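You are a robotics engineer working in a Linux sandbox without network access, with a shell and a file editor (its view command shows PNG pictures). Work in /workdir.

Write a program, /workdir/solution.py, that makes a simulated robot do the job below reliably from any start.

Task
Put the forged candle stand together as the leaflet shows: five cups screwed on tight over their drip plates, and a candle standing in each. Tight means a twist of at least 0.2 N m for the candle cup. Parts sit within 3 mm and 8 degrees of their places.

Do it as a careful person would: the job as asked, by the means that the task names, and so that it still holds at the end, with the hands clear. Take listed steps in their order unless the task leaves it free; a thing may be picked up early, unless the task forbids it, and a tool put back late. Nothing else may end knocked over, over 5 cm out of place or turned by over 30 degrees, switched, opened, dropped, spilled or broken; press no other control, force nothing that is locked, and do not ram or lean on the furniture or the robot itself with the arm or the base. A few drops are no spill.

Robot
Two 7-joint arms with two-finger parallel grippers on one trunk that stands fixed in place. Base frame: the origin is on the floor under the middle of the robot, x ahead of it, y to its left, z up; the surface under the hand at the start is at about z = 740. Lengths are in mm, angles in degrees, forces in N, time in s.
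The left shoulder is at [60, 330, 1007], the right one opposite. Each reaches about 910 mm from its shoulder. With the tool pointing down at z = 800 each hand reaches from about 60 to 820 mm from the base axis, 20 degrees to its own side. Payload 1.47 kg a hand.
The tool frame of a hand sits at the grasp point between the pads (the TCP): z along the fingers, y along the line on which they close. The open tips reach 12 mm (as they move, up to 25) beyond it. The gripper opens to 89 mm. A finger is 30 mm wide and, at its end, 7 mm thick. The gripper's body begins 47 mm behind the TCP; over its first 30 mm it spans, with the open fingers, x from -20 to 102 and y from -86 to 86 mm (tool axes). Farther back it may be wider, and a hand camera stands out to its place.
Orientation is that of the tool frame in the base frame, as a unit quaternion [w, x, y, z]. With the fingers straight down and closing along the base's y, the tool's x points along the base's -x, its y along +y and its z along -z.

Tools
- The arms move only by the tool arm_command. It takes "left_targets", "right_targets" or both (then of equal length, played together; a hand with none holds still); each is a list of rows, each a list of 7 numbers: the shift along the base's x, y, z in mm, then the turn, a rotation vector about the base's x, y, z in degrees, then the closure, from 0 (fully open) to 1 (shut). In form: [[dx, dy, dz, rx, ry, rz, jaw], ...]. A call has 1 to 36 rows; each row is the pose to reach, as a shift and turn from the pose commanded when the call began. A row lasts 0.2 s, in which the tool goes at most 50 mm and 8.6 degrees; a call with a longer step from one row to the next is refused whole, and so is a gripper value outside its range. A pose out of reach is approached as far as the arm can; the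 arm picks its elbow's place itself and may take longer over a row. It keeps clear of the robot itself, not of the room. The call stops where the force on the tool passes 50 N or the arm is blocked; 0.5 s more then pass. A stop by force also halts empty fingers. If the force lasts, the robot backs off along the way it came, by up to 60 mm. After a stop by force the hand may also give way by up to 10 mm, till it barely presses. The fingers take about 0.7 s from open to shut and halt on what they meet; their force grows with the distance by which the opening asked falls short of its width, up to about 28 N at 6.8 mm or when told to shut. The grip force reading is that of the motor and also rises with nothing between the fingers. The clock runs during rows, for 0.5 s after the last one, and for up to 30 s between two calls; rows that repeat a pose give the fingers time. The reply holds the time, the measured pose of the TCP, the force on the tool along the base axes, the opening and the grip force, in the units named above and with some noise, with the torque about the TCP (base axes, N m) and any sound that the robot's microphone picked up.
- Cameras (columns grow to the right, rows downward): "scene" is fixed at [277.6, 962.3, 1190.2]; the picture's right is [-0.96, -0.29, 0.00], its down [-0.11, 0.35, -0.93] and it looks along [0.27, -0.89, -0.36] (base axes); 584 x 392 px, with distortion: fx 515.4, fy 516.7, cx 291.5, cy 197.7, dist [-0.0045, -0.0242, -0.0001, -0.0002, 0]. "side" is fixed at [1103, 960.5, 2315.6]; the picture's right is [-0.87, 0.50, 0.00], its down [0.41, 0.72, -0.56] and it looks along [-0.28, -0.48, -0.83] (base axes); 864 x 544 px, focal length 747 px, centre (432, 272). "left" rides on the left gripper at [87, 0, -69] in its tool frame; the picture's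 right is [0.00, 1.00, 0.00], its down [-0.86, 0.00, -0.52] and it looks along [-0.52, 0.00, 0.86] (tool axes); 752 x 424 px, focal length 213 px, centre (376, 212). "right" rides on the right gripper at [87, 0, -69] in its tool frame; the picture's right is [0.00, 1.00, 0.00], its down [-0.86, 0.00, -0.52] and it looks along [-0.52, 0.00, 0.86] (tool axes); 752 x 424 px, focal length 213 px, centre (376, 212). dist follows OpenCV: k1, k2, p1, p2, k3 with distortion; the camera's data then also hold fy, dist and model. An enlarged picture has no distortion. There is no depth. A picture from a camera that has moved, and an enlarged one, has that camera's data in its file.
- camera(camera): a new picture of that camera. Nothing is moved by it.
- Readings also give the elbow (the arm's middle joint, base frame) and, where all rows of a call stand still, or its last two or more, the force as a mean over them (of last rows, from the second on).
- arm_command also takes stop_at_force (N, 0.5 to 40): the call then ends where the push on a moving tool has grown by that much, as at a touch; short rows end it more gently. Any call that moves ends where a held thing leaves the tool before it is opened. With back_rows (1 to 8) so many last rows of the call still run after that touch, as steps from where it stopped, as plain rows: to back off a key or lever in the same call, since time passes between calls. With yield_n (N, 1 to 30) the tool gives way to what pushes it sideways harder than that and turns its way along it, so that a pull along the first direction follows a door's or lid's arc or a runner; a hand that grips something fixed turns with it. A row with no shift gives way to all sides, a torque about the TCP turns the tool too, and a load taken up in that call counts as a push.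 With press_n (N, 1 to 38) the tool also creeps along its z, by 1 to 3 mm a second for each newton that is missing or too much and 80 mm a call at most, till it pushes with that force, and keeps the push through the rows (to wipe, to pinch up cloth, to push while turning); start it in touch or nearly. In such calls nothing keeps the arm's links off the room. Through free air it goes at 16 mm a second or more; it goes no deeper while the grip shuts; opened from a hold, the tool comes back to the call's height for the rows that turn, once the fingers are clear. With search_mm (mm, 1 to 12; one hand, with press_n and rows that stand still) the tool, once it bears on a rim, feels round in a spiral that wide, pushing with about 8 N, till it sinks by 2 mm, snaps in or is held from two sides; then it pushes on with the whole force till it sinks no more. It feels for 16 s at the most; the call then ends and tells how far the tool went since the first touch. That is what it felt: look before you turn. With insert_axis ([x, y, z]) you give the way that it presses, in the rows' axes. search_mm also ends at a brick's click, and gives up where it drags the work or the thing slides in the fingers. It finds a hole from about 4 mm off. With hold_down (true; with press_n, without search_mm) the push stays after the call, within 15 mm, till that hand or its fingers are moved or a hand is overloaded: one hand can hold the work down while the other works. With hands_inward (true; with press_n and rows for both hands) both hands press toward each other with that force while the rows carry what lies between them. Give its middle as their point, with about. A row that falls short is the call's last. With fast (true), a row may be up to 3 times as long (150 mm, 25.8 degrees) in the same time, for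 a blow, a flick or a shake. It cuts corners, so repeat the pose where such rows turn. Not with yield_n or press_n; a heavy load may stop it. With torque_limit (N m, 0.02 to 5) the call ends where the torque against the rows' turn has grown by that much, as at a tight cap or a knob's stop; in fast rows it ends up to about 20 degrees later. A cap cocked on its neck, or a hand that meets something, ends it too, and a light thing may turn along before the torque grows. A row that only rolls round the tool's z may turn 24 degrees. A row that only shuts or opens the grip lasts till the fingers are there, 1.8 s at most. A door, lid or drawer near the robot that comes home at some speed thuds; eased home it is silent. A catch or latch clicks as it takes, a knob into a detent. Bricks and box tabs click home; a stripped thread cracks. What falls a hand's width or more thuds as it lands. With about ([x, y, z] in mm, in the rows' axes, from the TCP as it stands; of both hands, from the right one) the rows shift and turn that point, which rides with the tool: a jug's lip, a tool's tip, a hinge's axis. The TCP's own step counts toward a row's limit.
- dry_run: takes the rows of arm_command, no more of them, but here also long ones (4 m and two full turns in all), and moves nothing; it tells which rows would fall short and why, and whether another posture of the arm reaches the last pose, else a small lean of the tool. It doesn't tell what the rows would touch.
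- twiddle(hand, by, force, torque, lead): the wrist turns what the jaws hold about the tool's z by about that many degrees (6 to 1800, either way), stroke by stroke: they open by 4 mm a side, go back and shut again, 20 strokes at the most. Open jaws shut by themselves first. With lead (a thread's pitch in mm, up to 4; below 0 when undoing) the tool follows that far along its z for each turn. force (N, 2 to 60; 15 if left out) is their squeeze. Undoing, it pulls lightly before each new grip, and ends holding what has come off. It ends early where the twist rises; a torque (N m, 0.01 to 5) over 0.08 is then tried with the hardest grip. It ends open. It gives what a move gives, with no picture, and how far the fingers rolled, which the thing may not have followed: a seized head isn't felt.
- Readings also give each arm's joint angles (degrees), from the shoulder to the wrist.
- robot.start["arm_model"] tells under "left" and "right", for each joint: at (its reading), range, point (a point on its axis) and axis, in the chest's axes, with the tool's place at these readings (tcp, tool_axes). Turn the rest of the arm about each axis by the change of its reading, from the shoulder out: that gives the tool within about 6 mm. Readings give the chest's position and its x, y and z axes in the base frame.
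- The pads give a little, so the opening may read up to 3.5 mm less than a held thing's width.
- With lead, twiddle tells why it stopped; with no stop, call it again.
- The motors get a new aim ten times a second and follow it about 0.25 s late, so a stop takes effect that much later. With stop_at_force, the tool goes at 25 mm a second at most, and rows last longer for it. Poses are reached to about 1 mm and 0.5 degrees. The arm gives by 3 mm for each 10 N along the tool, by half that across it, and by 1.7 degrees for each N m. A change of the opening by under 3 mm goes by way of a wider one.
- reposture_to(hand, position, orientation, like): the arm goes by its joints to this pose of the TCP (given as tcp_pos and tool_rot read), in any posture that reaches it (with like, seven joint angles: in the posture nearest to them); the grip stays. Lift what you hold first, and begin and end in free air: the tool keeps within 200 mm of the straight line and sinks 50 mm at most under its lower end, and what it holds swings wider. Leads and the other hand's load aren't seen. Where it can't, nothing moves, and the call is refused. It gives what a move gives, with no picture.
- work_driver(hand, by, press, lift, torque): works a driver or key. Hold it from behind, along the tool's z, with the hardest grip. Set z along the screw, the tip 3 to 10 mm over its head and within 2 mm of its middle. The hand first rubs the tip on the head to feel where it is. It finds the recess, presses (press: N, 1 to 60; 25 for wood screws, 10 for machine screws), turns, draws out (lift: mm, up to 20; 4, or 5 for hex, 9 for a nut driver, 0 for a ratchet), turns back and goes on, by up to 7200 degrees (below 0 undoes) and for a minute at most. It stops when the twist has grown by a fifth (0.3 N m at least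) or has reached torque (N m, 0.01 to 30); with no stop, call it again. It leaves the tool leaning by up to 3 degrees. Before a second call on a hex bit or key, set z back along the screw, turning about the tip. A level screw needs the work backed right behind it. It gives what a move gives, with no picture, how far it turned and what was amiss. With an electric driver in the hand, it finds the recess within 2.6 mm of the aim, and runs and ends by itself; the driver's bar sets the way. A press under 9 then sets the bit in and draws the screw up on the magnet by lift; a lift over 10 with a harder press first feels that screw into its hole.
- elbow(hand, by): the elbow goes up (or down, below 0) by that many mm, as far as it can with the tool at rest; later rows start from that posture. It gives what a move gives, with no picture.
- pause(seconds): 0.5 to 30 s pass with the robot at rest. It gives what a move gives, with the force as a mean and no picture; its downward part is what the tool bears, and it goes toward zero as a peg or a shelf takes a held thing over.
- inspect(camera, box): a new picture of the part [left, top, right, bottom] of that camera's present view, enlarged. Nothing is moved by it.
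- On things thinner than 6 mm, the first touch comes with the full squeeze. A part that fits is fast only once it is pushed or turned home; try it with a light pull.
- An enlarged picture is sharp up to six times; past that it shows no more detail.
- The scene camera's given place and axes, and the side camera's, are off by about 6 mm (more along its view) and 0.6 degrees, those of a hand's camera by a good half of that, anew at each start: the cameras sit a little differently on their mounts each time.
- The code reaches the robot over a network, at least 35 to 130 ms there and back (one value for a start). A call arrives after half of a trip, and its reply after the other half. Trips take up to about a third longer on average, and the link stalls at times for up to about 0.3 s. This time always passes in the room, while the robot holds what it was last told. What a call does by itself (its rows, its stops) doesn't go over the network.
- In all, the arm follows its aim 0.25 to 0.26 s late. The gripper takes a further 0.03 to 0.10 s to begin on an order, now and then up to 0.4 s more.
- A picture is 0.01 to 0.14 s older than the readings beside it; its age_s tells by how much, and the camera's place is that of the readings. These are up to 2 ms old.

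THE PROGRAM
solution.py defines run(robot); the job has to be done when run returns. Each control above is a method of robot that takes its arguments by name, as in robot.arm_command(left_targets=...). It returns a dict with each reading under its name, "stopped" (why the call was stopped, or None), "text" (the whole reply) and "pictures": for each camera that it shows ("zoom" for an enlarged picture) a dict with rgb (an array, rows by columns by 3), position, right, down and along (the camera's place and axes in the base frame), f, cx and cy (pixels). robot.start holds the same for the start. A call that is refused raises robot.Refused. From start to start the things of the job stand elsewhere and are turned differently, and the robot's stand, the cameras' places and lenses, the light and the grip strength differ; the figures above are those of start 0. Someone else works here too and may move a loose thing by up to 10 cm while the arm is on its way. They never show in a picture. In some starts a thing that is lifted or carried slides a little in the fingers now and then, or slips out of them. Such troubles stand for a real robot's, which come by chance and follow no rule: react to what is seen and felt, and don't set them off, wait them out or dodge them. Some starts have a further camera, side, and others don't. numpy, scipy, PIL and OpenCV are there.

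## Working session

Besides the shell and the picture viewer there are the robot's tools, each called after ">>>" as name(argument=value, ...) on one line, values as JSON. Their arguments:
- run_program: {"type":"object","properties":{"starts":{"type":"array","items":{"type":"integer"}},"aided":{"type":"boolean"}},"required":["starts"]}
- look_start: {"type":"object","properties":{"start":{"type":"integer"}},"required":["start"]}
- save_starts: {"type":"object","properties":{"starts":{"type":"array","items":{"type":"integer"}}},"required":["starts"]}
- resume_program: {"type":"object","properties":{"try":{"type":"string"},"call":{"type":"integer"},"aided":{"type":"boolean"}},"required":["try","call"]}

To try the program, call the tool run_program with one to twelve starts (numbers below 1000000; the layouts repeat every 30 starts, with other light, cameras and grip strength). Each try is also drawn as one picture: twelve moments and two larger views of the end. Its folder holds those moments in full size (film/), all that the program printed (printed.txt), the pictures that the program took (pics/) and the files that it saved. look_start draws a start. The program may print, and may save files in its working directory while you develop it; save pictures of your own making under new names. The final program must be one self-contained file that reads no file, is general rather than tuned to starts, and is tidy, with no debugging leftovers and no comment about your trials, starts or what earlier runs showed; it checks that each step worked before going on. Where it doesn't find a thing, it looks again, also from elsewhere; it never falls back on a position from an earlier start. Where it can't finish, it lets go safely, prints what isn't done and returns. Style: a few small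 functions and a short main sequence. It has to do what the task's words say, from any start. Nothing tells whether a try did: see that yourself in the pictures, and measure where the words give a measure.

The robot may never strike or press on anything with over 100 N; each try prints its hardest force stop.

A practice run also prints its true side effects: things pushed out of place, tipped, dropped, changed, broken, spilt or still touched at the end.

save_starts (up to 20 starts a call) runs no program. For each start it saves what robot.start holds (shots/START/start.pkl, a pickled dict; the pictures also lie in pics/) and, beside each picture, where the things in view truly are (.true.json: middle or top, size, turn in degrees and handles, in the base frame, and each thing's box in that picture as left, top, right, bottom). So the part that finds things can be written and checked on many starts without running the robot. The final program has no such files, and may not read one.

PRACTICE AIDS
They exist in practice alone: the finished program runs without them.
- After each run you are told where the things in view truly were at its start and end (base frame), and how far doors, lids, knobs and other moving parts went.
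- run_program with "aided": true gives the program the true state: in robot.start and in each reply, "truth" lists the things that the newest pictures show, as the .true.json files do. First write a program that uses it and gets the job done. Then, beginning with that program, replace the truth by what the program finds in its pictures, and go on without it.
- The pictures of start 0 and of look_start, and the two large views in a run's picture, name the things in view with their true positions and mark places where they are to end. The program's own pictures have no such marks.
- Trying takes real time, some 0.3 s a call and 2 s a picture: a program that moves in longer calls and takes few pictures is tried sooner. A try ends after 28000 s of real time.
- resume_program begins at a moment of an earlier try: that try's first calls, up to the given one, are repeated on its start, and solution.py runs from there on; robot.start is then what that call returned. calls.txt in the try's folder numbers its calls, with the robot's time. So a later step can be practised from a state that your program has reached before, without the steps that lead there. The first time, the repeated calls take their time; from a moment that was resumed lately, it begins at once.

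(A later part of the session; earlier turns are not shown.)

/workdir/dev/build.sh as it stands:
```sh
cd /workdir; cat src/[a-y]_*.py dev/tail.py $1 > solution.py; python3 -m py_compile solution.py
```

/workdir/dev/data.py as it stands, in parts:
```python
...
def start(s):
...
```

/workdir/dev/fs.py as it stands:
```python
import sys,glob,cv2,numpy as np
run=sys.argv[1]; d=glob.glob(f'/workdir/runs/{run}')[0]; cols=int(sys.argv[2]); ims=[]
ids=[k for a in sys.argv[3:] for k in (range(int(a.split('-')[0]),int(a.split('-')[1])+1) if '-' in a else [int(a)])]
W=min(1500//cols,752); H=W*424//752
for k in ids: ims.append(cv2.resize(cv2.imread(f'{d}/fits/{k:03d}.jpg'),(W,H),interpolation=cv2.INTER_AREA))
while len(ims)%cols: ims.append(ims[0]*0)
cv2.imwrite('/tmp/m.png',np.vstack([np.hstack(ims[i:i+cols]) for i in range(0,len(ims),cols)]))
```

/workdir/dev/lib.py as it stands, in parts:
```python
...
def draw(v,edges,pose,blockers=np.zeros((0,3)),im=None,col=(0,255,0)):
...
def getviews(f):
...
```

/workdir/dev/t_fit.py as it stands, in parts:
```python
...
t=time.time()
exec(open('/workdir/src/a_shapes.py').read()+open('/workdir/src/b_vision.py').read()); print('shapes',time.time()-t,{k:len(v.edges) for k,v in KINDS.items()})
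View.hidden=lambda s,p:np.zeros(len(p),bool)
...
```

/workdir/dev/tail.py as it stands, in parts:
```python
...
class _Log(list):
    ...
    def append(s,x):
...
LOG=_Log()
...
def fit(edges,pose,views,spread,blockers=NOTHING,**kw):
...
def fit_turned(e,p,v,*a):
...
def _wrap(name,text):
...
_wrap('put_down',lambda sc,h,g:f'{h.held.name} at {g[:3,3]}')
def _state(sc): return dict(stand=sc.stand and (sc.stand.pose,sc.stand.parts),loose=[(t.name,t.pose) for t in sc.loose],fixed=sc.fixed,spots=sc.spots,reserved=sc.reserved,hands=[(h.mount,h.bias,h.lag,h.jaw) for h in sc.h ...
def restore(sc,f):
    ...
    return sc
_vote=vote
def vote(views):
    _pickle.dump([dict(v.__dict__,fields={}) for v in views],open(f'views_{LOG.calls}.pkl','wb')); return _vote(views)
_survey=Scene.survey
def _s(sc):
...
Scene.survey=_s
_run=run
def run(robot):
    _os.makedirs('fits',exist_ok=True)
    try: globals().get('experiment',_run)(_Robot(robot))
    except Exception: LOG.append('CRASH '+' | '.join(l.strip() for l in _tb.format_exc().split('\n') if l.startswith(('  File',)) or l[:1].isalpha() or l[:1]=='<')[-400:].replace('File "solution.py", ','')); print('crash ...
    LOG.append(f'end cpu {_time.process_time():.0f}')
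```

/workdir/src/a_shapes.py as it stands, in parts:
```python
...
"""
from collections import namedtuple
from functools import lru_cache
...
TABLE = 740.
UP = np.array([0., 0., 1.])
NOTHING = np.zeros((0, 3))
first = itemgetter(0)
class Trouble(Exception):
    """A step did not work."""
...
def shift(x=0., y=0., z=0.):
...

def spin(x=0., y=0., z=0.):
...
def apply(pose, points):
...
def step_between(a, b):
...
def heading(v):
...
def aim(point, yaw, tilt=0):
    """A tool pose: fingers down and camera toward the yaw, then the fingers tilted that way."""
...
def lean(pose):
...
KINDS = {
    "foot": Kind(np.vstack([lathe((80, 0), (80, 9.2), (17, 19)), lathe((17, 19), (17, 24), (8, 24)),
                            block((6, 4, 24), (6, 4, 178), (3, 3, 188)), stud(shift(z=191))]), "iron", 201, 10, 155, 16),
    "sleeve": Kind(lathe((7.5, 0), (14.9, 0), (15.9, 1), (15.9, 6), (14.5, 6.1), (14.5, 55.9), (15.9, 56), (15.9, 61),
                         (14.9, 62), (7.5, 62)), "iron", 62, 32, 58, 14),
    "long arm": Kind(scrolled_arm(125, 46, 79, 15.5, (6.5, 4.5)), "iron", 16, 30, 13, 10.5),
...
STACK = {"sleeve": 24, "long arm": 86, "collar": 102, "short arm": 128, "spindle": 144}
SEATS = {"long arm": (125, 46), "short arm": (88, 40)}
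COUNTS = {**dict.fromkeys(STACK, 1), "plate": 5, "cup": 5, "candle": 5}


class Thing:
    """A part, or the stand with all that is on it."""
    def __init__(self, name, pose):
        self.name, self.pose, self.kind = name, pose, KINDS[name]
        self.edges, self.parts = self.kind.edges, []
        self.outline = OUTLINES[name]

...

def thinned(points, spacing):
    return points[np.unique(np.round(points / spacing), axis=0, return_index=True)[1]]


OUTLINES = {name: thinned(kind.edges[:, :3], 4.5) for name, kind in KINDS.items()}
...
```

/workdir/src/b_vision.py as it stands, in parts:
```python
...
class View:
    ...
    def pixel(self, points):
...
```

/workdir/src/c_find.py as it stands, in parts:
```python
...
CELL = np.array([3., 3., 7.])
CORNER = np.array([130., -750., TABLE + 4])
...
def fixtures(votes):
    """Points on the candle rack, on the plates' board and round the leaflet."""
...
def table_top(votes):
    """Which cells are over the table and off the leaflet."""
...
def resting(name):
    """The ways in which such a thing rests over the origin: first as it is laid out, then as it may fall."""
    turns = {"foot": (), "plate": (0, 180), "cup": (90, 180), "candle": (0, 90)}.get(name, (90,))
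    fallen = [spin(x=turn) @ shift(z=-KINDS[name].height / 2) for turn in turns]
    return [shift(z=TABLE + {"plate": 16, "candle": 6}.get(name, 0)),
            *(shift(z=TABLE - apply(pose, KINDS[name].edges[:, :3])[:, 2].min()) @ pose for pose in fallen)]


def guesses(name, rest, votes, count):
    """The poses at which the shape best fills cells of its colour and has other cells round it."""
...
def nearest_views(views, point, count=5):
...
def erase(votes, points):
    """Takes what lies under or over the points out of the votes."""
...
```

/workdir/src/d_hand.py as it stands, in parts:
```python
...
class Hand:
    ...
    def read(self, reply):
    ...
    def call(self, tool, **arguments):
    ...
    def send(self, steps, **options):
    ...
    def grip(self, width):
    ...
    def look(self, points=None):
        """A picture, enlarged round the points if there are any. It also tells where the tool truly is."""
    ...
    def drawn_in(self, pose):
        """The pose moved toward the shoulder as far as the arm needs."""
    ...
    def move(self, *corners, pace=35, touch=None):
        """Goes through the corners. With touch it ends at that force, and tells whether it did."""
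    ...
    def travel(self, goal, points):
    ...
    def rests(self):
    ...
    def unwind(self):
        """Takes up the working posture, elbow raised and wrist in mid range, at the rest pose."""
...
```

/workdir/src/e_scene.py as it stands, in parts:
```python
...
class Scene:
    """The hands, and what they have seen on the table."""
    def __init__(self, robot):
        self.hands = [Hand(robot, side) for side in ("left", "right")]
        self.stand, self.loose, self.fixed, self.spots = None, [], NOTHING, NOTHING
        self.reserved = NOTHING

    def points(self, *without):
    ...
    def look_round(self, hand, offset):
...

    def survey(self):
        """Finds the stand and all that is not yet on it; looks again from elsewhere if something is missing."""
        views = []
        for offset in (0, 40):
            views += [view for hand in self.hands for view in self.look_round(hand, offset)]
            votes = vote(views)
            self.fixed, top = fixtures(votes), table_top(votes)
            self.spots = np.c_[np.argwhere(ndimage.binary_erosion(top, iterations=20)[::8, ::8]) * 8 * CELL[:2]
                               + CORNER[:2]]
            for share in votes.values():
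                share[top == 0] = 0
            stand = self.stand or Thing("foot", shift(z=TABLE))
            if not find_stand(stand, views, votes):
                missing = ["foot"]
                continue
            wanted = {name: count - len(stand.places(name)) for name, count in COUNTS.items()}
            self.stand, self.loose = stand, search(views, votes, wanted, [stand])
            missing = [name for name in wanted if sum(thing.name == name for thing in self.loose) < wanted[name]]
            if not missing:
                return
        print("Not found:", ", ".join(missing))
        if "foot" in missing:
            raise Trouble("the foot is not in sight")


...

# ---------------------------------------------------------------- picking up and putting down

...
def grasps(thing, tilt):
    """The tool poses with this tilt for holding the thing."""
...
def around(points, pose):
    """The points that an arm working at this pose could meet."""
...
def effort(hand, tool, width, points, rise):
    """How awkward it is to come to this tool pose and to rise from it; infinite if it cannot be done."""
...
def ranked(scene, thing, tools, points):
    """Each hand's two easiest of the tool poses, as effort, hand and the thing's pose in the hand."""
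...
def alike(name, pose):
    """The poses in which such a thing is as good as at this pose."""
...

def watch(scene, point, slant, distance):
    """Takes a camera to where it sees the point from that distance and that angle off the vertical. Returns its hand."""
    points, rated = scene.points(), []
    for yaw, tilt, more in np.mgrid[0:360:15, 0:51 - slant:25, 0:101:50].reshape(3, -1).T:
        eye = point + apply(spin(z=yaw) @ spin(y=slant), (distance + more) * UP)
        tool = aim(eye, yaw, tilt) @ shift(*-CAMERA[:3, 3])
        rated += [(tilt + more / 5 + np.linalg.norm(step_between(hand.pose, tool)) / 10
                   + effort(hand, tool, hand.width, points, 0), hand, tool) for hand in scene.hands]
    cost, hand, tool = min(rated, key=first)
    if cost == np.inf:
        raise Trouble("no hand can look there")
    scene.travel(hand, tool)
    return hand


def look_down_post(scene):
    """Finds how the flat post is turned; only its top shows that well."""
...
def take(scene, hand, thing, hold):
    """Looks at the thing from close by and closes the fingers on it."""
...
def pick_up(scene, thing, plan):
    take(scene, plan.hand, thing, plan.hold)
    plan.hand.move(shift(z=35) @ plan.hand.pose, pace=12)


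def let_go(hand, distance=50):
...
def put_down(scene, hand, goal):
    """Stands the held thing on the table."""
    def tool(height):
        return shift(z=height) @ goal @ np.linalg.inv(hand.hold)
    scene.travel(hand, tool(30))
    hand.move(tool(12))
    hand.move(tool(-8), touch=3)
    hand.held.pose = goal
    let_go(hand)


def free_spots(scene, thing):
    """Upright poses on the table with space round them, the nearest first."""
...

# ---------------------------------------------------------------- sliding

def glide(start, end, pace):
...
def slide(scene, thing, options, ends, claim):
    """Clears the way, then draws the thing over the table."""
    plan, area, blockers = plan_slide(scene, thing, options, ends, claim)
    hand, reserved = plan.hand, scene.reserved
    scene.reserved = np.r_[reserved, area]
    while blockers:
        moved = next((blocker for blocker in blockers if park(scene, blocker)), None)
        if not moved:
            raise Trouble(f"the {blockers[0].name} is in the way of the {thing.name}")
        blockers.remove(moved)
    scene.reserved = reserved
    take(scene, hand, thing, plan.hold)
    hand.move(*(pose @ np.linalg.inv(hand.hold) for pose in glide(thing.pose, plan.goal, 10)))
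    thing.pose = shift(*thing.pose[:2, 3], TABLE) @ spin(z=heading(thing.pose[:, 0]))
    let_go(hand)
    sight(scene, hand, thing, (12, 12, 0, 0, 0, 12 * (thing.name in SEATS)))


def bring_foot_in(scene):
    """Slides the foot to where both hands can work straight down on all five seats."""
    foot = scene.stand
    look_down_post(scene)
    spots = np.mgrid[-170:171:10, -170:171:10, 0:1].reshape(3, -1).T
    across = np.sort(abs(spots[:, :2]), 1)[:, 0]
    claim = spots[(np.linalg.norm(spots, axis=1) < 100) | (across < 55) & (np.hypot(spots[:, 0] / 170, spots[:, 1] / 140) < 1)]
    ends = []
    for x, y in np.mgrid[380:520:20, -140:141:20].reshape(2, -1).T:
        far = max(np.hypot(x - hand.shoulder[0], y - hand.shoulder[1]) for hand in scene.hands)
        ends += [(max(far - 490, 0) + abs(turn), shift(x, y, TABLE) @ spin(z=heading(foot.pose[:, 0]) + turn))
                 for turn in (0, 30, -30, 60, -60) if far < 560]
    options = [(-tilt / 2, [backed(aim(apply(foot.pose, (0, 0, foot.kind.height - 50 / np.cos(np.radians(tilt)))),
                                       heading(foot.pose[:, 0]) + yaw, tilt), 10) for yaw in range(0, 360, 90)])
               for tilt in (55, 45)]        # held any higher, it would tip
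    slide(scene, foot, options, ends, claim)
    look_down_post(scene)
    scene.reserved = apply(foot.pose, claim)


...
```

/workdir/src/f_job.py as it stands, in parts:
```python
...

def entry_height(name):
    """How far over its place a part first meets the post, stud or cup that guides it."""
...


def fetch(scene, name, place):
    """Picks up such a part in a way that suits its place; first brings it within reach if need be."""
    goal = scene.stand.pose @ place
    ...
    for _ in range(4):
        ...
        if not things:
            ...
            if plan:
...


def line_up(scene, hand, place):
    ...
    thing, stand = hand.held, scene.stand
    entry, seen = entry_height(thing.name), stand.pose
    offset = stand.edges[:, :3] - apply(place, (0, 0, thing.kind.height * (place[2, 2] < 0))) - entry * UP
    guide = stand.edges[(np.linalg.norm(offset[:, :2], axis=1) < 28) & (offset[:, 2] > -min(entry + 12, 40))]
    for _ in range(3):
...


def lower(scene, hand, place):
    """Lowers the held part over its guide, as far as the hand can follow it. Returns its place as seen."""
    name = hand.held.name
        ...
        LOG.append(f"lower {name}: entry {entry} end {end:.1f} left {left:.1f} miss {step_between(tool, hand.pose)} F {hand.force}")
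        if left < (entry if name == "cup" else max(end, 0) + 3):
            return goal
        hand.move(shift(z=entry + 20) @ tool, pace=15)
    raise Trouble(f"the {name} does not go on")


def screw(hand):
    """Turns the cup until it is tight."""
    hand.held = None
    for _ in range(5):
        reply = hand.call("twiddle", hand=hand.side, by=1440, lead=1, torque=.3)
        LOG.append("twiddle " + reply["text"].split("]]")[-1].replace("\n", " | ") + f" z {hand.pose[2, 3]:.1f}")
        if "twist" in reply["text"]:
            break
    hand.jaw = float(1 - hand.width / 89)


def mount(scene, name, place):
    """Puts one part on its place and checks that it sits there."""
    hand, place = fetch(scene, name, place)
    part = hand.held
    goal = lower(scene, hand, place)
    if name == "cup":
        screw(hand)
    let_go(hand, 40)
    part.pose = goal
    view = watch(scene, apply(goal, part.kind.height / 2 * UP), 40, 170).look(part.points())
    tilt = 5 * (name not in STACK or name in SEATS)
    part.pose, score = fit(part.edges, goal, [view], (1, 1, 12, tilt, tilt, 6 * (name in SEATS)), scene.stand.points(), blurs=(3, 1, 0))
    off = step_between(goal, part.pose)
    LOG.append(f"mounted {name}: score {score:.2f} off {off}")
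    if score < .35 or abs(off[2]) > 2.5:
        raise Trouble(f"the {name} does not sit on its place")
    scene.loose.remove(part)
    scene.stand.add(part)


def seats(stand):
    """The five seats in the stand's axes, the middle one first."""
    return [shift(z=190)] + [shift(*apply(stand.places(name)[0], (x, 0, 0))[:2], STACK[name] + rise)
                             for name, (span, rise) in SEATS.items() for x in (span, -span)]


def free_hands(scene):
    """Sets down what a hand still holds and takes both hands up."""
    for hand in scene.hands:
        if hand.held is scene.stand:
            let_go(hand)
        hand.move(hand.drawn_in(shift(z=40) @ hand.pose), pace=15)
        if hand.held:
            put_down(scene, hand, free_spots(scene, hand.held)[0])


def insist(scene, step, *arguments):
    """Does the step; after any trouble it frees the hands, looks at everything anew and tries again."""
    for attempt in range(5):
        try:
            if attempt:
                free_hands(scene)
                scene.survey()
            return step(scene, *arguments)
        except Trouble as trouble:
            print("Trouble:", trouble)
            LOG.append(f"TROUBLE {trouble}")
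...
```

View /workdir/runs/022_start0/film.png

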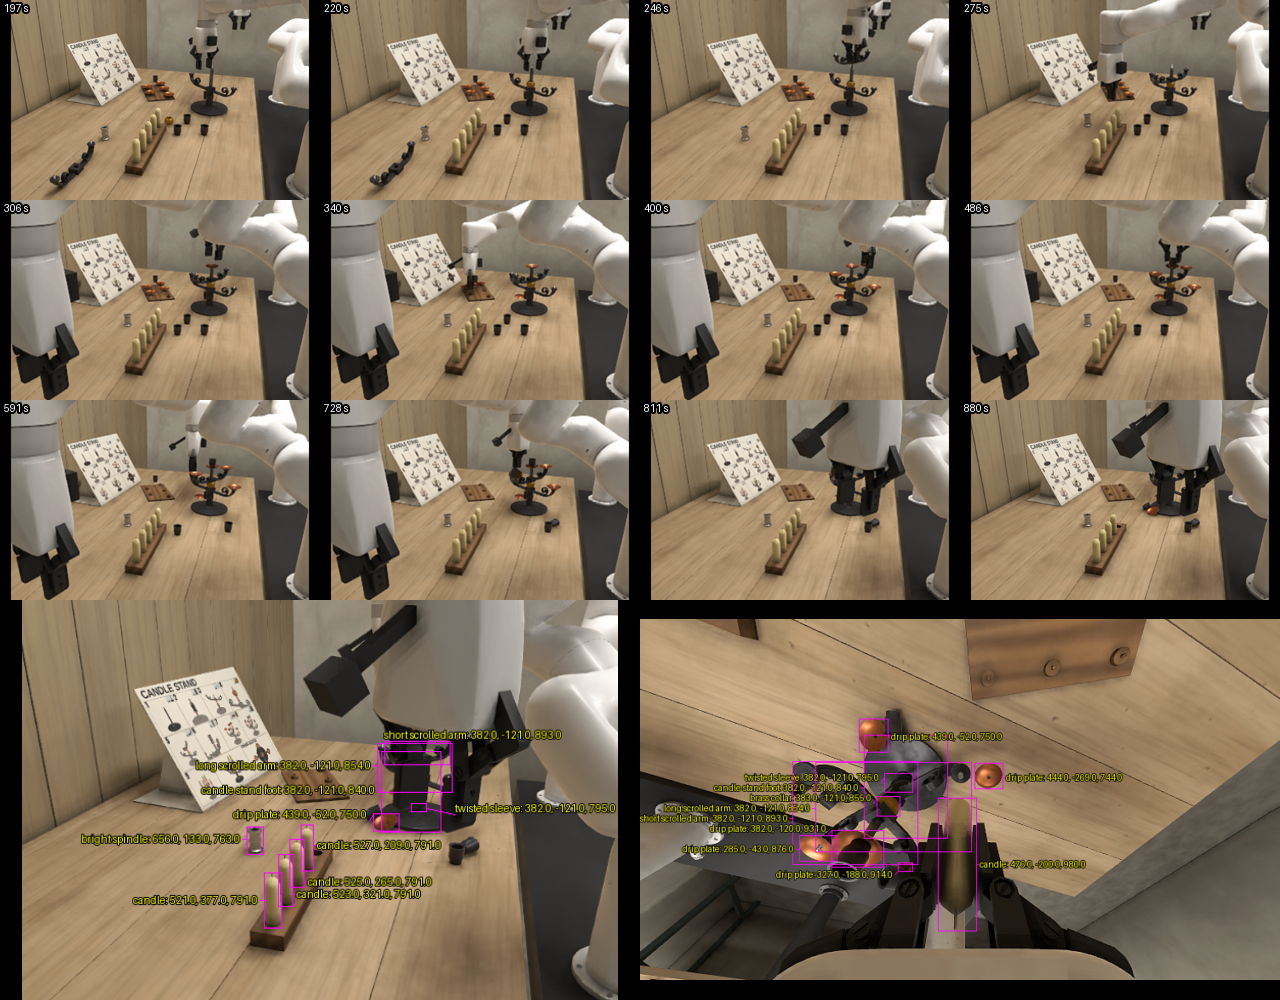

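```bash
cd /workdir && cp -r src /tmp/src_021 && python3 - <<'E'
def sub(f,a,b):
    s=open(f).read(); assert a in s,(f,a); open(f,'w').write(s.replace(a,b,1))
def cut(f,a,b,new):
    s=open(f).read(); i=s.index(a); j=s.index(b,i) if b else len(s); open(f,'w').write(s[:i]+new+s[j:])
A,C,D,E,F=['src/'+n+'.py' for n in('a_shapes','c_find','d_hand','e_scene','f_job')]
cut(A,'        self.edges, self.parts = self.kind.edges, []','def thinned','''        self.load([])

    def load(self, parts):
        """Records the parts on it, as their names and places in its own axes."""
        self.parts, self.edges, self.outline = parts, self.kind.edges, OUTLINES[self.name]
        for name, place in parts:
            edges = KINDS[name].edges.copy()
            edges[:, :12] = (edges[:, :12].reshape(-1, 3) @ place[:3, :3].T).reshape(-1, 12)
            edges[:, :3] += place[:3, 3]
            self.edges, self.outline = np.r_[self.edges, edges], np.r_[self.outline, apply(place, OUTLINES[name])]

    def points(self):
        return apply(self.pose, self.outline)

    def places(self, name):
        return [place for other, place in self.parts if other == name]

    def has(self, name, place):
        return any(np.linalg.norm((other - place)[:2, 3]) < 30 for other in self.places(name))


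''')
sub(C,'"candle": 6}','"candle": 5}')
cut(E,'    def survey(self):','# ---------------------------------------------------------------- picking','''    def map_table(self, views):
        """Notes the fixtures and the table's top. Returns the votes over it."""
        votes = vote(views)
        self.fixed, top = fixtures(votes), table_top(votes)
        self.spots = np.argwhere(ndimage.binary_erosion(top, iterations=20)[::8, ::8]) * 8 * CELL[:2] + CORNER[:2]
        for share in votes.values():
            share[top == 0] = 0
        return votes

    def find_stand(self, views, votes):
        stand, fits = self.stand or Thing("foot", shift(z=TABLE)), []
        for _, pose in guesses("foot", shift(z=TABLE), votes, 3):
            pose, near = pose @ spin(z=heading(stand.pose[:, 0])), nearest_views(views, pose[:3, 3] + 100 * UP)
            fits.append(fit_turned(stand.edges, pose, near, 9, (4, 2, 0)) if stand.places("long arm")
                        else fit(stand.edges, pose, near, (9, 9, 0, 0, 0, 0), blurs=(4, 2, 0)))
        pose, score = max(fits, key=itemgetter(1), default=(None, 0))
        LOG.append(f"stand {score:.2f}")
        if score > .3:
            self.stand, stand.pose = stand, pose
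            erase(votes, stand.points()[stand.points()[:, 2] < TABLE + 30])
        return score > .3


''')
sub(E,'''        self.reserved = NOTHING
''','''        self.reserved, self.pending = NOTHING, None
''')
sub(E,'''def watch(scene, point, slant, distance):
    """Takes a camera to where it sees the point from that distance and that angle off the vertical. Returns its hand."""''','''def watch(scene, point, slant, distance, away=0):
    """Takes a camera about so far away, to see the point from that distance and slant. Returns its hand."""''')
sub(E,'np.linalg.norm(step_between(hand.pose, tool)) / 10','abs(np.linalg.norm(step_between(hand.pose, tool)) - away) / 5')
sub(E,'''    take(scene, plan.hand, thing, plan.hold)
    plan.hand.move''','''    take(scene, plan.hand, thing, plan.hold)
    scene.loose.remove(thing)
    plan.hand.move''')
sub(E,'''    hand.held.pose = goal
    let_go(hand)
''','''    scene.loose.append(Thing(hand.held.name, goal))
    let_go(hand)
''')
sub(E,'''    take(scene, hand, thing, plan.hold)
    hand.move(*(pose @ np.linalg.inv(hand.hold) for pose in glide(thing.pose, plan.goal, 10)))
    thing.pose = shift(*thing.pose[:2, 3], TABLE) @ spin(z=heading(thing.pose[:, 0]))
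    let_go(hand)
''','''    take(scene, hand, thing, plan.hold)
    try:
        hand.move(*(pose @ np.linalg.inv(hand.hold) for pose in glide(thing.pose, plan.goal, 10)))
    finally:
        thing.pose = shift(*thing.pose[:2, 3], TABLE) @ spin(z=heading(thing.pose[:, 0]))
        let_go(hand)
''')
sub(E,'''    foot = scene.stand
    look_down_post(scene)
''','''    foot = scene.stand
''')
sub(E,'''# ---------------------------------------------------------------- sliding''','''def free_hands(scene):
    """Sets down what a hand still holds, and takes both hands to rest."""
    for hand in scene.hands:
        rise = 40
        if hand.held and np.linalg.norm((hand.held.pose - scene.stand.pose)[:2, 3]) < 20:
            rise = max(rise, TABLE + 225 - hand.held.points()[:, 2].min())
        if not hand.rests():
            hand.move(hand.drawn_in(shift(z=rise if scene.stand else max(1040 - hand.pose[2, 3], 0)) @ hand.pose), pace=15)
        if hand.held:
            points, spots = scene.points(), free_spots(scene, hand.held)[:200:10]
            rated = [(index + effort(hand, goal @ np.linalg.inv(hand.hold), hand.width + 16, around(points, goal), 30), goal)
                     for index, spot in enumerate(spots) for goal in alike(hand.held.name, spot)]
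            put_down(scene, hand, min(rated, key=first)[1])
    for hand in scene.hands:
        if scene.stand and not hand.rests():
            hand.travel(hand.rest, scene.points())
        hand.unwind()


# ---------------------------------------------------------------- sliding''')
cut(F,'def entry_height','def fetch','''TORQUE = .35                                # N m; tight is 0.2 or more
ON_SEAT = {"plate": 0, "cup": 1.5, "candle": 14}


def seats(stand):
    """The five seats in the stand's axes, the highest first."""
    found = [shift(z=190)]
    for name, (span, rise) in reversed(SEATS.items()):
        arm = (stand.places(name) or [spin(z=90 * (name == "short arm"))])[0]
        found += [shift(*apply(arm, (x, 0, 0))[:2], STACK[name] + rise) for x in (span, -span)]
    return found


def to_do(stand):
    """The parts that the stand still lacks, with their places, in the leaflet's order."""
    steps = [(name, shift(z=height) @ spin(z=90 * (name == "short arm"))) for name, height in STACK.items()]
    steps += [(name, shift(z=height) @ seat) for name, height in ON_SEAT.items()
              for seat in seats(stand)[::-1 if name == "candle" else 1]]
    return [step for step in steps if not stand.has(*step)]


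def entry_height(name):
    """How far over its place a part first meets the post, stud or cup that guides it."""
    return KINDS["foot"].height - STACK[name] if name in STACK else {"plate": 10, "cup": 8.5, "candle": 21.5}[name]


''')
sub(F,'(offset[:, 2] > -min(entry + 12, 40))]','(offset[:, 2] > -depth)]')
sub(F,'''    entry, seen = entry_height(thing.name), stand.pose
''','''    entry, seen = entry_height(thing.name), stand.pose
    depth = {"plate": 15, "cup": 4.5, "candle": 3}.get(thing.name, 40)
''')
sub(F,'''    """Lowers the held part over its guide, as far as the hand can follow it. Returns its place as seen."""''','''    """Lowers the held part over its guide, as far as the hand can follow it."""''')
sub(F,'''        if left < (entry if name == "cup" else max(end, 0) + 3):
            return goal
''','''        if left < max(end, 0) + {"cup": 6, "candle": 8}.get(name, 4):
            return
''')
cut(F,'def screw',None,'''def screw(hand):
    """Turns the cup between the fingers until it is tight. Returns the angle that took."""
    cup, hand.held, turned = hand.held, None, 0
    if lean(hand.pose) < 178.5:
        hand.grip(cup.kind.width + 12)
        hand.move(aim((*cup.pose[:2, 3], hand.pose[2, 3]), heading(hand.pose[:, 1]) + 90))
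    for _ in range(4):
        text = hand.call("twiddle", hand=hand.side, by=1440, lead=1, torque=TORQUE)["text"]
        LOG.append("twiddle " + text.split("]]")[-1].replace("\\n", " | ") + f" z {hand.pose[2, 3]:.1f}")
        hand.jaw = float(1 - hand.width / 89)
        if "torque asked for" in text:
            return
    raise Trouble("the cup does not get tight")


def confirm(scene, name, place):
    """Looks, from a second side if need be, whether such a part sits on the place, and records that."""
    stand, edges = scene.stand, KINDS[name].edges
    edges = edges[edges[:, 2] > 24] if name == "candle" else edges
    others = [part for part in stand.parts if part[1] is not place]
    stand.load(others)
    goal, blockers = stand.pose @ place, stand.points()
    stand.load([*others, (name, place)])
    points, tilt = apply(goal, edges[:, :3]), 10 * (name == "plate") + 4 * (name in SEATS or name == "candle")
    for away in (0, 100):
        view = watch(scene, points.mean(0), 40, 170, away).look(points)
        pose, score = fit(edges, goal, [view], (2, 2, 12, tilt, tilt, 6 * (name in SEATS)), blockers, (3, 1, 0), trust=.05)
        off = step_between(goal, pose)
        LOG.append(f"confirm {name}: score {score:.2f} off {off}")
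        if score > .4 and off[2] < 3 + 3 * (name == "cup") and lean(pose) < 6:
            stand.load([*others, (name, place @ spin(z=off[5]) if name in SEATS else place)])
            return True
    stand.load(others)
    return False


def mount(scene, name, place):
    """Puts one part on its place and checks that it sits there."""
    hand, held_place = fetch(scene, name, place)
    scene.pending = name, place
    lower(scene, hand, held_place)
    if name == "cup":
        screw(hand)
    let_go(hand, 40)
    if not confirm(scene, name, place):
        raise Trouble(f"the {name} does not sit on its place")
    scene.pending = None


def review(scene):
    """Checks the stand: the part last handled may have gone on after all, and a plate or candle may have come off."""
    stand = scene.stand
    if scene.pending and confirm(scene, *scene.pending) and scene.pending[0] == "cup":
        cup = Thing("cup", stand.pose @ scene.pending[1])
        _, hand, hold = min(ranked(scene, cup, grasps(cup, 0), scene.fixed), key=first)
        take(scene, hand, cup, hold)
        screw(hand)
        let_go(hand, 40)
    scene.pending = None
    for name, place in stand.parts:
        if name == "candle" or name == "plate" and not stand.has("cup", place):
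            confirm(scene, name, place)


def survey(scene):
    """Finds the stand and all that is not yet on it; looks again from elsewhere if something is missing."""
    views = []
    for offset in (0, 40):
        views += [view for hand in scene.hands for view in scene.look_round(hand, offset)]
        votes = scene.map_table(views)
        if not scene.find_stand(views, votes):
            continue
        if not scene.stand.places("long arm"):
            look_down_post(scene)
        review(scene)
        wanted = Counter(name for name, _ in to_do(scene.stand))
        scene.loose = search(views, votes, wanted, [scene.stand])
        if len(scene.loose) == sum(wanted.values()):
            return
    if not scene.stand:
        raise Trouble("the foot is not in sight")


def assemble(scene):
    """Puts on all that the stand lacks, then checks it."""
    if not scene.stand.parts:
        bring_foot_in(scene)
    while to_do(scene.stand):
        mount(scene, *to_do(scene.stand)[0])
    review(scene)
    if to_do(scene.stand):
        raise Trouble("a candle has come off")


def run(robot):
    scene = Scene(robot)
    for _ in range(8):
        try:
            free_hands(scene)
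            survey(scene)
            assemble(scene)
            break
        except Trouble as trouble:
            print("Trouble:", trouble)
            LOG.append(f"TROUBLE {trouble}")
    try:
        free_hands(scene)
    except Trouble as trouble:
        print("Trouble:", trouble)
    lacking = [name for name, _ in to_do(scene.stand)] if scene.stand else ["everything"]
    print("Not done: " + ", ".join(lacking) if lacking else "The candle stand is together.")
''')
sub(A,'from collections import namedtuple','from collections import Counter, namedtuple')
sub(A,'''COUNTS = {**dict.fromkeys(STACK, 1), "plate": 5, "cup": 5, "candle": 5}
''','')
T='dev/tail.py'
cut(T,'def _state(sc)','_vote=vote','''def _state(sc): return dict(stand=sc.stand and (sc.stand.pose,sc.stand.parts),loose=[(t.name,t.pose) for t in sc.loose],fixed=sc.fixed,spots=sc.spots,reserved=sc.reserved,pending=sc.pending,hands=[(h.mount,h.bias,h.lag,h.jaw) for h in sc.hands])
def restore(sc,f):
    d=_pickle.load(open(f,'rb')); sc.stand=Thing('foot',d['stand'][0]); sc.stand.load(d['stand'][1])
    sc.loose=[Thing(*a) for a in d['loose']]; sc.fixed,sc.spots,sc.reserved,sc.pending=d['fixed'],d['spots'],d['reserved'],d.get('pending')
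    for h,v in zip(sc.hands,d['hands']): h.mount,h.bias,h.lag,h.jaw=v
def _save(sc,*a):
    _pickle.dump(_state(sc),open(f'state_{LOG.calls}.pkl','wb')); return f'{a[0] if a else ""} cpu {_time.process_time():.0f}'
for _n in ('mount','bring_foot_in','free_hands'): _wrap(_n,_save)
def resumed(robot,run,call):
    LOG.calls=call; r=robot.pause(seconds=.5); lens=_pickle.load(open('/workdir/shots/0/start.pkl','rb'))['pictures']; robot.start=dict(r,pictures=lens)
    sc=Scene(robot); restore(sc,f'/workdir/runs/{run}/state_{call}.pkl')
    for h in sc.hands: h.read(r)
    return sc
''')
cut(T,'_survey=Scene.survey','_run=run','''_search=search
def search(views,votes,wanted,known):
    F=_search(views,votes,wanted,known); low=sorted(F,key=lambda t:t.score)[:3]
    LOG.append(f'found {len(F)} of {sum(wanted.values())} lacking {dict(wanted-Counter(t.name for t in F))} lowest '+'; '.join(f'{t.name} {t.pose[:3,3].round().astype(int)} {lean(t.pose):.0f} {t.score:.2f}' for t in low)); return F
''')
sub(T,"LOG.append(f'end cpu {_time.process_time():.0f}')","import resource; LOG.append(f'end cpu {_time.process_time():.0f} rss {resource.getrusage(0).ru_maxrss//1024}')")
E
sed -i 's/ Returns the angle that took.//; s/cup, hand.held, turned = hand.held, None, 0/cup, hand.held = hand.held, None/' src/f_job.py
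cat > /tmp/x.py <<'E'
_screw=screw; N=[]
def screw(hand):
    _screw(hand); N.append(1)
    if len(N)==2:
        hand.grip(0); out=[]
        for sg,n in ((1,16),(-1,16)):
            for i in range(n):
                r=hand.call('arm_command',**{hand.side+'_targets':[[0,0,0,0,0,sg*1.,1]]*3}); out.append(f"{r[hand.side+'_wrist_torque'][2]:.2f}")
            out.append('|')
        LOG.append('undo then redo, 1 degree a step: '+' '.join(out)); hand.held=Thing('cup',shift(*hand.pose[:3,3])); _screw(hand)
_lower=lower
def lower(scene,hand,place):
    _lower(scene,hand,place)
    if hand.held.name=='candle' and not scene.stand.places('candle'):
        out=[]
        for i in range(5): hand.send([(0,0,-1.2,0,0,0)]*3); out.append(f'{hand.held.pose[2,3]:.1f} F{hand.force[2]:.0f}')
        hand.send([(0,0,5,0,0,0)]*3); LOG.append('push '+' '.join(out))
E
sh dev/build.sh /tmp/x.py
cat > dev/sum.py <<'E'
"""short summary of the newest run (or the given ones)"""
import sys,glob,re,os,numpy as np
runs=sys.argv[1:] or [sorted(os.listdir('/workdir/runs'))[-1][:3]]
for d in sorted((d for r in runs for d in glob.glob(f'/workdir/runs/{r}*' if '_' not in r else f'/workdir/runs/{r}')),key=lambda d:(d.split('/')[-1][:3],int(d.split('start')[1]))):
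    if not os.path.exists(d+'/log.txt'): print(d,'no log'); continue
    L=open(d+'/log.txt').read().split('\n'); sc={}; last=''
    print('##',d.split('/')[-1],[l for l in L if l][-1][:60])
    for l in L:
        m=re.search(r'fit#(\d+) (\w+) (-?[\d.]+)',l)
        if re.search(r'\] (mount|take) ',l): last=l.split('] ')[1].split()[1]
        if m: sc.setdefault(m[2],[]).append((float(m[3]),m[1],last))
        m=re.search(r'lower (.*): entry ([\d.]+) end (\S+) left (\S+)',l)
        bad=m and float(m[4])>max(float(m[3]),0)+{'cup':5,'candle':2.5}.get(m[1],2.5)
        m=re.search(r'found (\d+) of (\d+)',l)
        if bad or m and (m[1]!=m[2] or float(l.split()[-1])<.9) or any(k in l for k in('TROUBLE','CRASH','NOTE')): print('  ',re.sub(r' +',' ',l)[:330 if 'CRASH' in l else 170])
    tw=[]; t=0
    for l in L:
        m=re.search(r'twiddle.*rolled: (\S+)',l)
        if m:
            t+=float(m[1])
            if 'stopped' in l: tw.append(f'{t:.0f}'+('' if 'torque asked' in l else '?')); t=0
    print('   low:',' '.join(f'{k[:5]} {min(v)[0]:.2f}#{min(v)[1]}{min(v)[2][:4]}' for k,v in sc.items()),'turns',*tw)
E
```

```text
(no output)
```

>>> run_program(starts=[0], aided=true)

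```text
start 0: the program ran to its end; ended at 246 s after 117 calls; force stops 0; side effects: none; picture: runs/023_start0/film.png
truly, at the start (base frame, mm): candle stand foot middle [687.0, 2.0, 840.0], turned -68.0 degrees; twisted sleeve middle [898.0, 204.0, 771.0], turned 28.0 degrees; long scrolled arm middle [771.0, 278.0, 768.0], turned -87.0 degrees; brass collar middle [511.0, 71.0, 753.0], turned -136.0 degrees; short scrolled arm middle [679.0, 440.0, 765.0], turned 91.0 degrees; bright spindle middle [688.0, 252.0, 763.0], turned 15.0 degrees; drip plate middle [585.0, -196.0, 760.0], turned -60.0 degrees; candle middle [521.0, 377.0, 791.0], turned -88.0 degrees; drip plate middle [631.0, -274.0, 760.0], turned -60.0 degrees; candle middle [523.0, 321.0, 791.0], turned -88.0 degrees; drip plate middle [676.0, -351.0, 760.0], turned -60.0 degrees; candle middle [525.0, 265.0, 791.0], turned -88.0 degrees; drip plate middle [677.0, -195.0, 760.0], turned -60.0 degrees; candle middle [527.0, 209.0, 791.0], turned -88.0 degrees; drip plate middle [722.0, -272.0, 760.0], turned -60.0 degrees; candle middle [529.0, 153.0, 791.0], turned -88.0 degrees
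truly, at the end (base frame, mm): candle stand foot middle [380.0, -120.0, 840.0], turned -39.0 degrees; twisted sleeve middle [380.0, -121.0, 795.0], turned -6.0 degrees; long scrolled arm middle [771.0, 278.0, 768.0], turned -87.0 degrees; brass collar middle [511.0, 71.0, 753.0], turned -136.0 degrees; short scrolled arm middle [679.0, 440.0, 765.0], turned 91.0 degrees; bright spindle middle [688.0, 252.0, 763.0], turned 15.0 degrees; drip plate middle [585.0, -196.0, 760.0], turned -60.0 degrees; candle middle [521.0, 377.0, 791.0], turned -88.0 degrees; drip plate middle [631.0, -274.0, 760.0], turned -60.0 degrees; candle middle [523.0, 321.0, 791.0], turned -88.0 degrees; drip plate middle [676.0, -351.0, 760.0], turned -60.0 degrees; candle middle [525.0, 265.0, 791.0], turned -88.0 degrees; drip plate middle [677.0, -195.0, 760.0], turned -60.0 degrees; candle middle [527.0, 209.0, 791.0], turned -88.0 degrees; drip plate middle [722.0, -272.0, 760.0], turned -60.0 degrees; candle middle [529.0, 153.0, 791.0], turned -88.0 degrees
Trouble: the post is not where it was
crash
```

```bash
cd /workdir && python3 dev/sum.py; grep -E 'undo|push|twiddle|candle: ' runs/023*/log.txt | cut -c1-230 | head -40
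```

```text
## 023_start0 [246s c117] end cpu 43 rss 283
   [78s c37] TROUBLE the post is not where it was
   [146s c72] found 20 of 20 lacking {} lowest candle [524 381 745] 5 0.68; candle [526 325 745] 5 0.70; candle [531 211 745] 4 0.77
   [246s c117] CRASH Traceback (most recent call last): | line 1311, in run | line 1229, in run | line 1217, in assemble | line 1283, in g | line 1173, in mount | line 1155, in confirm | TypeError: fit() takes from 4 to 5 positional arguments but 6 were given
   low: look_ 0.11#0 sight 0.86#6slee check 0.96#7slee line_ 0.94#8slee turns
```

```bash
cd /workdir && sed -i 's/blockers, (3, 1, 0), trust=.05)/blockers, blurs=(3, 1, 0), trust=.05)/' src/f_job.py; head -12 runs/023*/log.txt | cut -c1-200; python3 dev/fs.py 023* 3 0 1; python3 -c "
import pickle,numpy as np,glob
np.set_printoptions(precision=2,suppress=True)
for f in sorted(glob.glob('runs/023*/state_*.pkl'))[:3]: print(f,[h[0] for h in pickle.load(open(f,'rb'))['hands']])"; head -5 runs/023*/calls.txt; head -8 runs/023*/moves.txt | cut -c1-220
```

```text
[0s c0] free_hands  cpu 1
[64s c35] stand 0.90
[78s c37]   fit#0 look_down_post 0.11 at [694.6   1.9 740. ] moved [6.8 0.  0.  0.  0.  0. ]
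[78s c37]   turned 0.25 yaw 35.0
[78s c37] TROUBLE the post is not where it was
[78s c37] free_hands  cpu 18
[138s c70] stand 0.91
[146s c72]   fit#1 look_down_post 1.00 at [750.1  39.1 740. ] moved [0.4 0.1 0.  0.  0.  0. ]
[146s c72]   turned 1.09 yaw -68.2
[146s c72] found 20 of 20 lacking {} lowest candle [524 381 745] 5 0.68; candle [526 325 745] 5 0.70; candle [531 211 745] 4 0.77
[146s c72] bring_foot_in  cpu 33
[146s c72] take cup right [518.4 -13.4 778.7] yaw 30 tilt 0
runs/023_start0/state_0.pkl [array([0., 0., 0., 0., 0., 0.]), array([0., 0., 0., 0., 0., 0.])]
runs/023_start0/state_100.pkl [array([-0.91, -0.64,  1.37,  0.14, -0.01, -0.2 ]), array([ 1.17, -1.19, -1.15,  0.41,  0.18, -0.25])]
runs/023_start0/state_37.pkl [array([-0.91, -0.64,  1.37,  0.14, -0.01, -0.2 ]), array([ 1.17, -1.19, -1.15,  0.41,  0.18, -0.25])]
1 1.1 s arm_command
2 1.9 s arm_command
3 5.7 s reposture_to
4 9.2 s reposture_to
5 12.2 s arm_command
[1s c1] left n=2 [ 0.   0.  22.2  0.   0.   0.   0. ] -> [431.9, 166.0, 1040.2] w=88.7 F=[-0.1, -0.8, 0.1] T=[-0.01, 0.0, 0.0] q=[  39  -14  -14  120   -4   75 -153] 
[2s c2] right n=1 [0. 0. 0. 0. 0. 0. 0.] -> [420.2, -194.2, 1049.4] w=89.0 F=[0.5, -0.3, 0.1] T=[0.02, 0.0, 0.01] q=[  82  -30  -48  121  -22   81 -138] 
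[12s c5] left n=12 [  60.4 -100.2  -40.    10.8   -0.9   69.9    0. ] -> [360.6, 479.7, 1019.8] w=88.7 F=[0.9, 0.2, 0.0] T=[0.04, -0.02, -0.02] q=[-56 -32  30 134   5  74  88] 
[14s c6] left n=1 [0.  0.  0.  0.  0.  0.  0.9] -> [360.6, 479.7, 1019.8] w=8.9 F=[-0.3, -0.2, 0.1] T=[0.03, 0.02, 0.01] q=[-56 -32  30 134   5  74  88] 
[17s c8] left n=13 [360.2   0.3  -0.1   0.1  -0.1 -60.    0.9] -> [719.9, 481.0, 1020.1] w=8.9 F=[0.0, 0.3, 0.0] T=[0.02, 0.0, -0.02] q=[-30  44  39  54 -35  84  62] 
[22s c10] left n=19 [-179.9  119.5    0.7   -0.   -36.  -116.8    0.9] -> [540.7, 599.3, 1020.4] w=8.9 F=[0.2, 0.4, 0.2] T=[-0.01, -0.01, 0.02] q=[-101   56   88   91  -17   76  -77] 
[25s c12] left n=12 [ 179.4 -300.    -0.6   13.     7.6   -0.     0.9] -> [720.2, 299.7, 1020.4] w=8.9 F=[-0.2, 0.8, -0.3] T=[0.0, 0.0, -0.02] q=[-47  48  70  75 -26  68 -46] 
[28s c14] left n=11 [  -0.  -120.     0.1    0.1   -0.1   60.     0.9] -> [719.9, 179.5, 1020.4] w=8.9 F=[0.1, -0.2, 1.2] T=[0.05, 0.0, 0.01] q=[-23  30  48  87 -37  52  35] 
```

View /tmp/m.png

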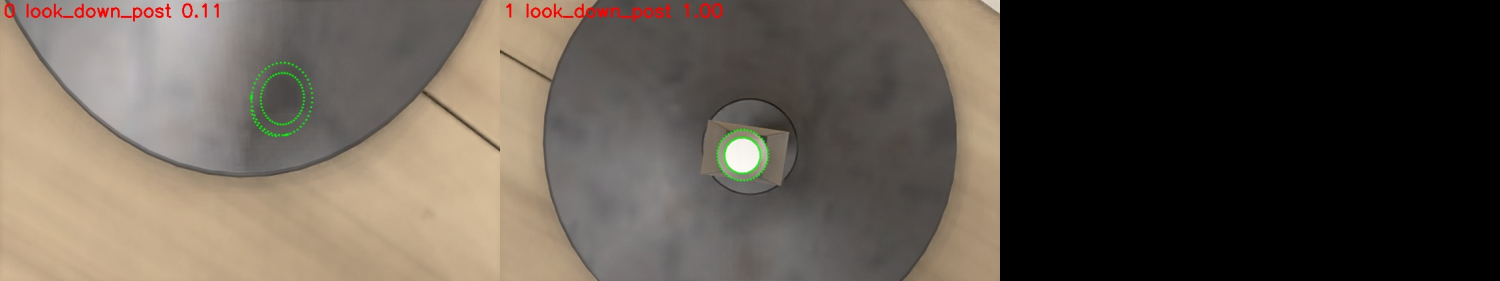

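```bash
cd /workdir && sh dev/build.sh /tmp/x.py; cat > /tmp/t.py <<'E'
exec(open('/workdir/dev/lib.py').read())
V=getviews('/workdir/runs/023_start0/views_70.pkl'); vo=vote(V); LOG.clear()
F=search(V,vo,{'candle':5},[]); print([(t.pose[:3,3].round(),round(lean(t.pose)),round(t.score,2)) for t in F]); print([l[3:] for l in LOG][:7])
t=F[-1]; ims=[]
for v in nearest_views(V,t.pose[:3,3]):
    im=draw(v,t.edges,t.pose); u=v.pixel(apply(t.pose,(0,0,46))).astype(int); ims.append(cv2.resize(cv2.getRectSubPix(im,(110,110),tuple(map(float,u))),(300,300),interpolation=cv2.INTER_CUBIC))
cv2.imwrite('/tmp/m.png',np.hstack(ims)[...,::-1])
E
python3 /tmp/t.py
```

```text
[(array([529., 154., 745.]), 1, np.float64(0.82)), (array([529., 269., 745.]), 4, np.float64(0.77)), (array([531., 211., 745.]), 4, np.float64(0.77)), (array([526., 325., 745.]), 5, np.float64(0.7)), (array([524., 381., 745.]), 5, np.float64(0.68))]
[(array([529., 269., 745.]), np.float64(0.49), 0.57), (array([526., 325., 745.]), np.float64(0.42), 0.57), (array([529., 154., 745.]), np.float64(0.54), 0.57), (array([524., 381., 745.]), np.float64(0.4), 0.56), (array([531., 211., 745.]), np.float64(0.49), 0.55), (array([516., 349., 745.]), np.float64(0.12), 0.28), (array([523., 295., 745.]), np.float64(0.12), 0.26)]
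```

View /tmp/m.png

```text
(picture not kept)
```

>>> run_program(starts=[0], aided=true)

```text
start 0: the program ran to its end; ended at 2313 s after 989 calls; force stops 0; side effects: none; picture: runs/024_start0/film.png
truly, at the start (base frame, mm): candle stand foot middle [687.0, 2.0, 840.0], turned -68.0 degrees; twisted sleeve middle [898.0, 204.0, 771.0], turned 28.0 degrees; long scrolled arm middle [771.0, 278.0, 768.0], turned -87.0 degrees; brass collar middle [511.0, 71.0, 753.0], turned -136.0 degrees; short scrolled arm middle [679.0, 440.0, 765.0], turned 91.0 degrees; bright spindle middle [688.0, 252.0, 763.0], turned 15.0 degrees; drip plate middle [585.0, -196.0, 760.0], turned -60.0 degrees; candle middle [521.0, 377.0, 791.0], turned -88.0 degrees; drip plate middle [631.0, -274.0, 760.0], turned -60.0 degrees; candle middle [523.0, 321.0, 791.0], turned -88.0 degrees; drip plate middle [676.0, -351.0, 760.0], turned -60.0 degrees; candle middle [525.0, 265.0, 791.0], turned -88.0 degrees; drip plate middle [677.0, -195.0, 760.0], turned -60.0 degrees; candle middle [527.0, 209.0, 791.0], turned -88.0 degrees; drip plate middle [722.0, -272.0, 760.0], turned -60.0 degrees; candle middle [529.0, 153.0, 791.0], turned -88.0 degrees
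truly, at the end (base frame, mm): candle stand foot middle [383.0, -118.0, 840.0], turned -39.0 degrees; twisted sleeve middle [382.0, -119.0, 795.0], turned -7.0 degrees; long scrolled arm middle [383.0, -118.0, 854.0], turned -40.0 degrees; brass collar middle [383.0, -119.0, 855.0], turned 128.0 degrees; short scrolled arm middle [383.0, -118.0, 893.0], turned -129.0 degrees; bright spindle middle [383.0, -118.0, 907.0], turned -39.0 degrees; drip plate middle [383.0, -118.0, 934.0], turned -39.0 degrees; candle middle [560.0, 14.0, 786.0], turned -118.0 degrees; drip plate middle [328.0, -186.0, 912.0], turned -39.0 degrees; candle middle [439.0, -50.0, 968.0], turned -84.0 degrees; drip plate middle [479.0, -197.0, 876.0], turned -54.0 degrees; candle middle [327.0, -186.0, 968.0], turned -115.0 degrees; drip plate middle [438.0, -50.0, 912.0], turned -39.0 degrees; candle middle [480.0, -197.0, 932.0], turned -113.0 degrees; drip plate middle [287.0, -39.0, 876.0], turned -4.0 degrees; candle middle [287.0, -38.0, 932.0], turned -97.0 degrees
Trouble: the post is not where it was
Trouble: the cup does not go on
Trouble: the candle has moved in the fingers
Trouble: the candle has moved in the fingers
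Trouble: the candle is not where it was
Trouble: the candle is not where it was
Trouble: the candle is not where it was
Trouble: the candle is not where it was
Not done: candle, candle, candle
```

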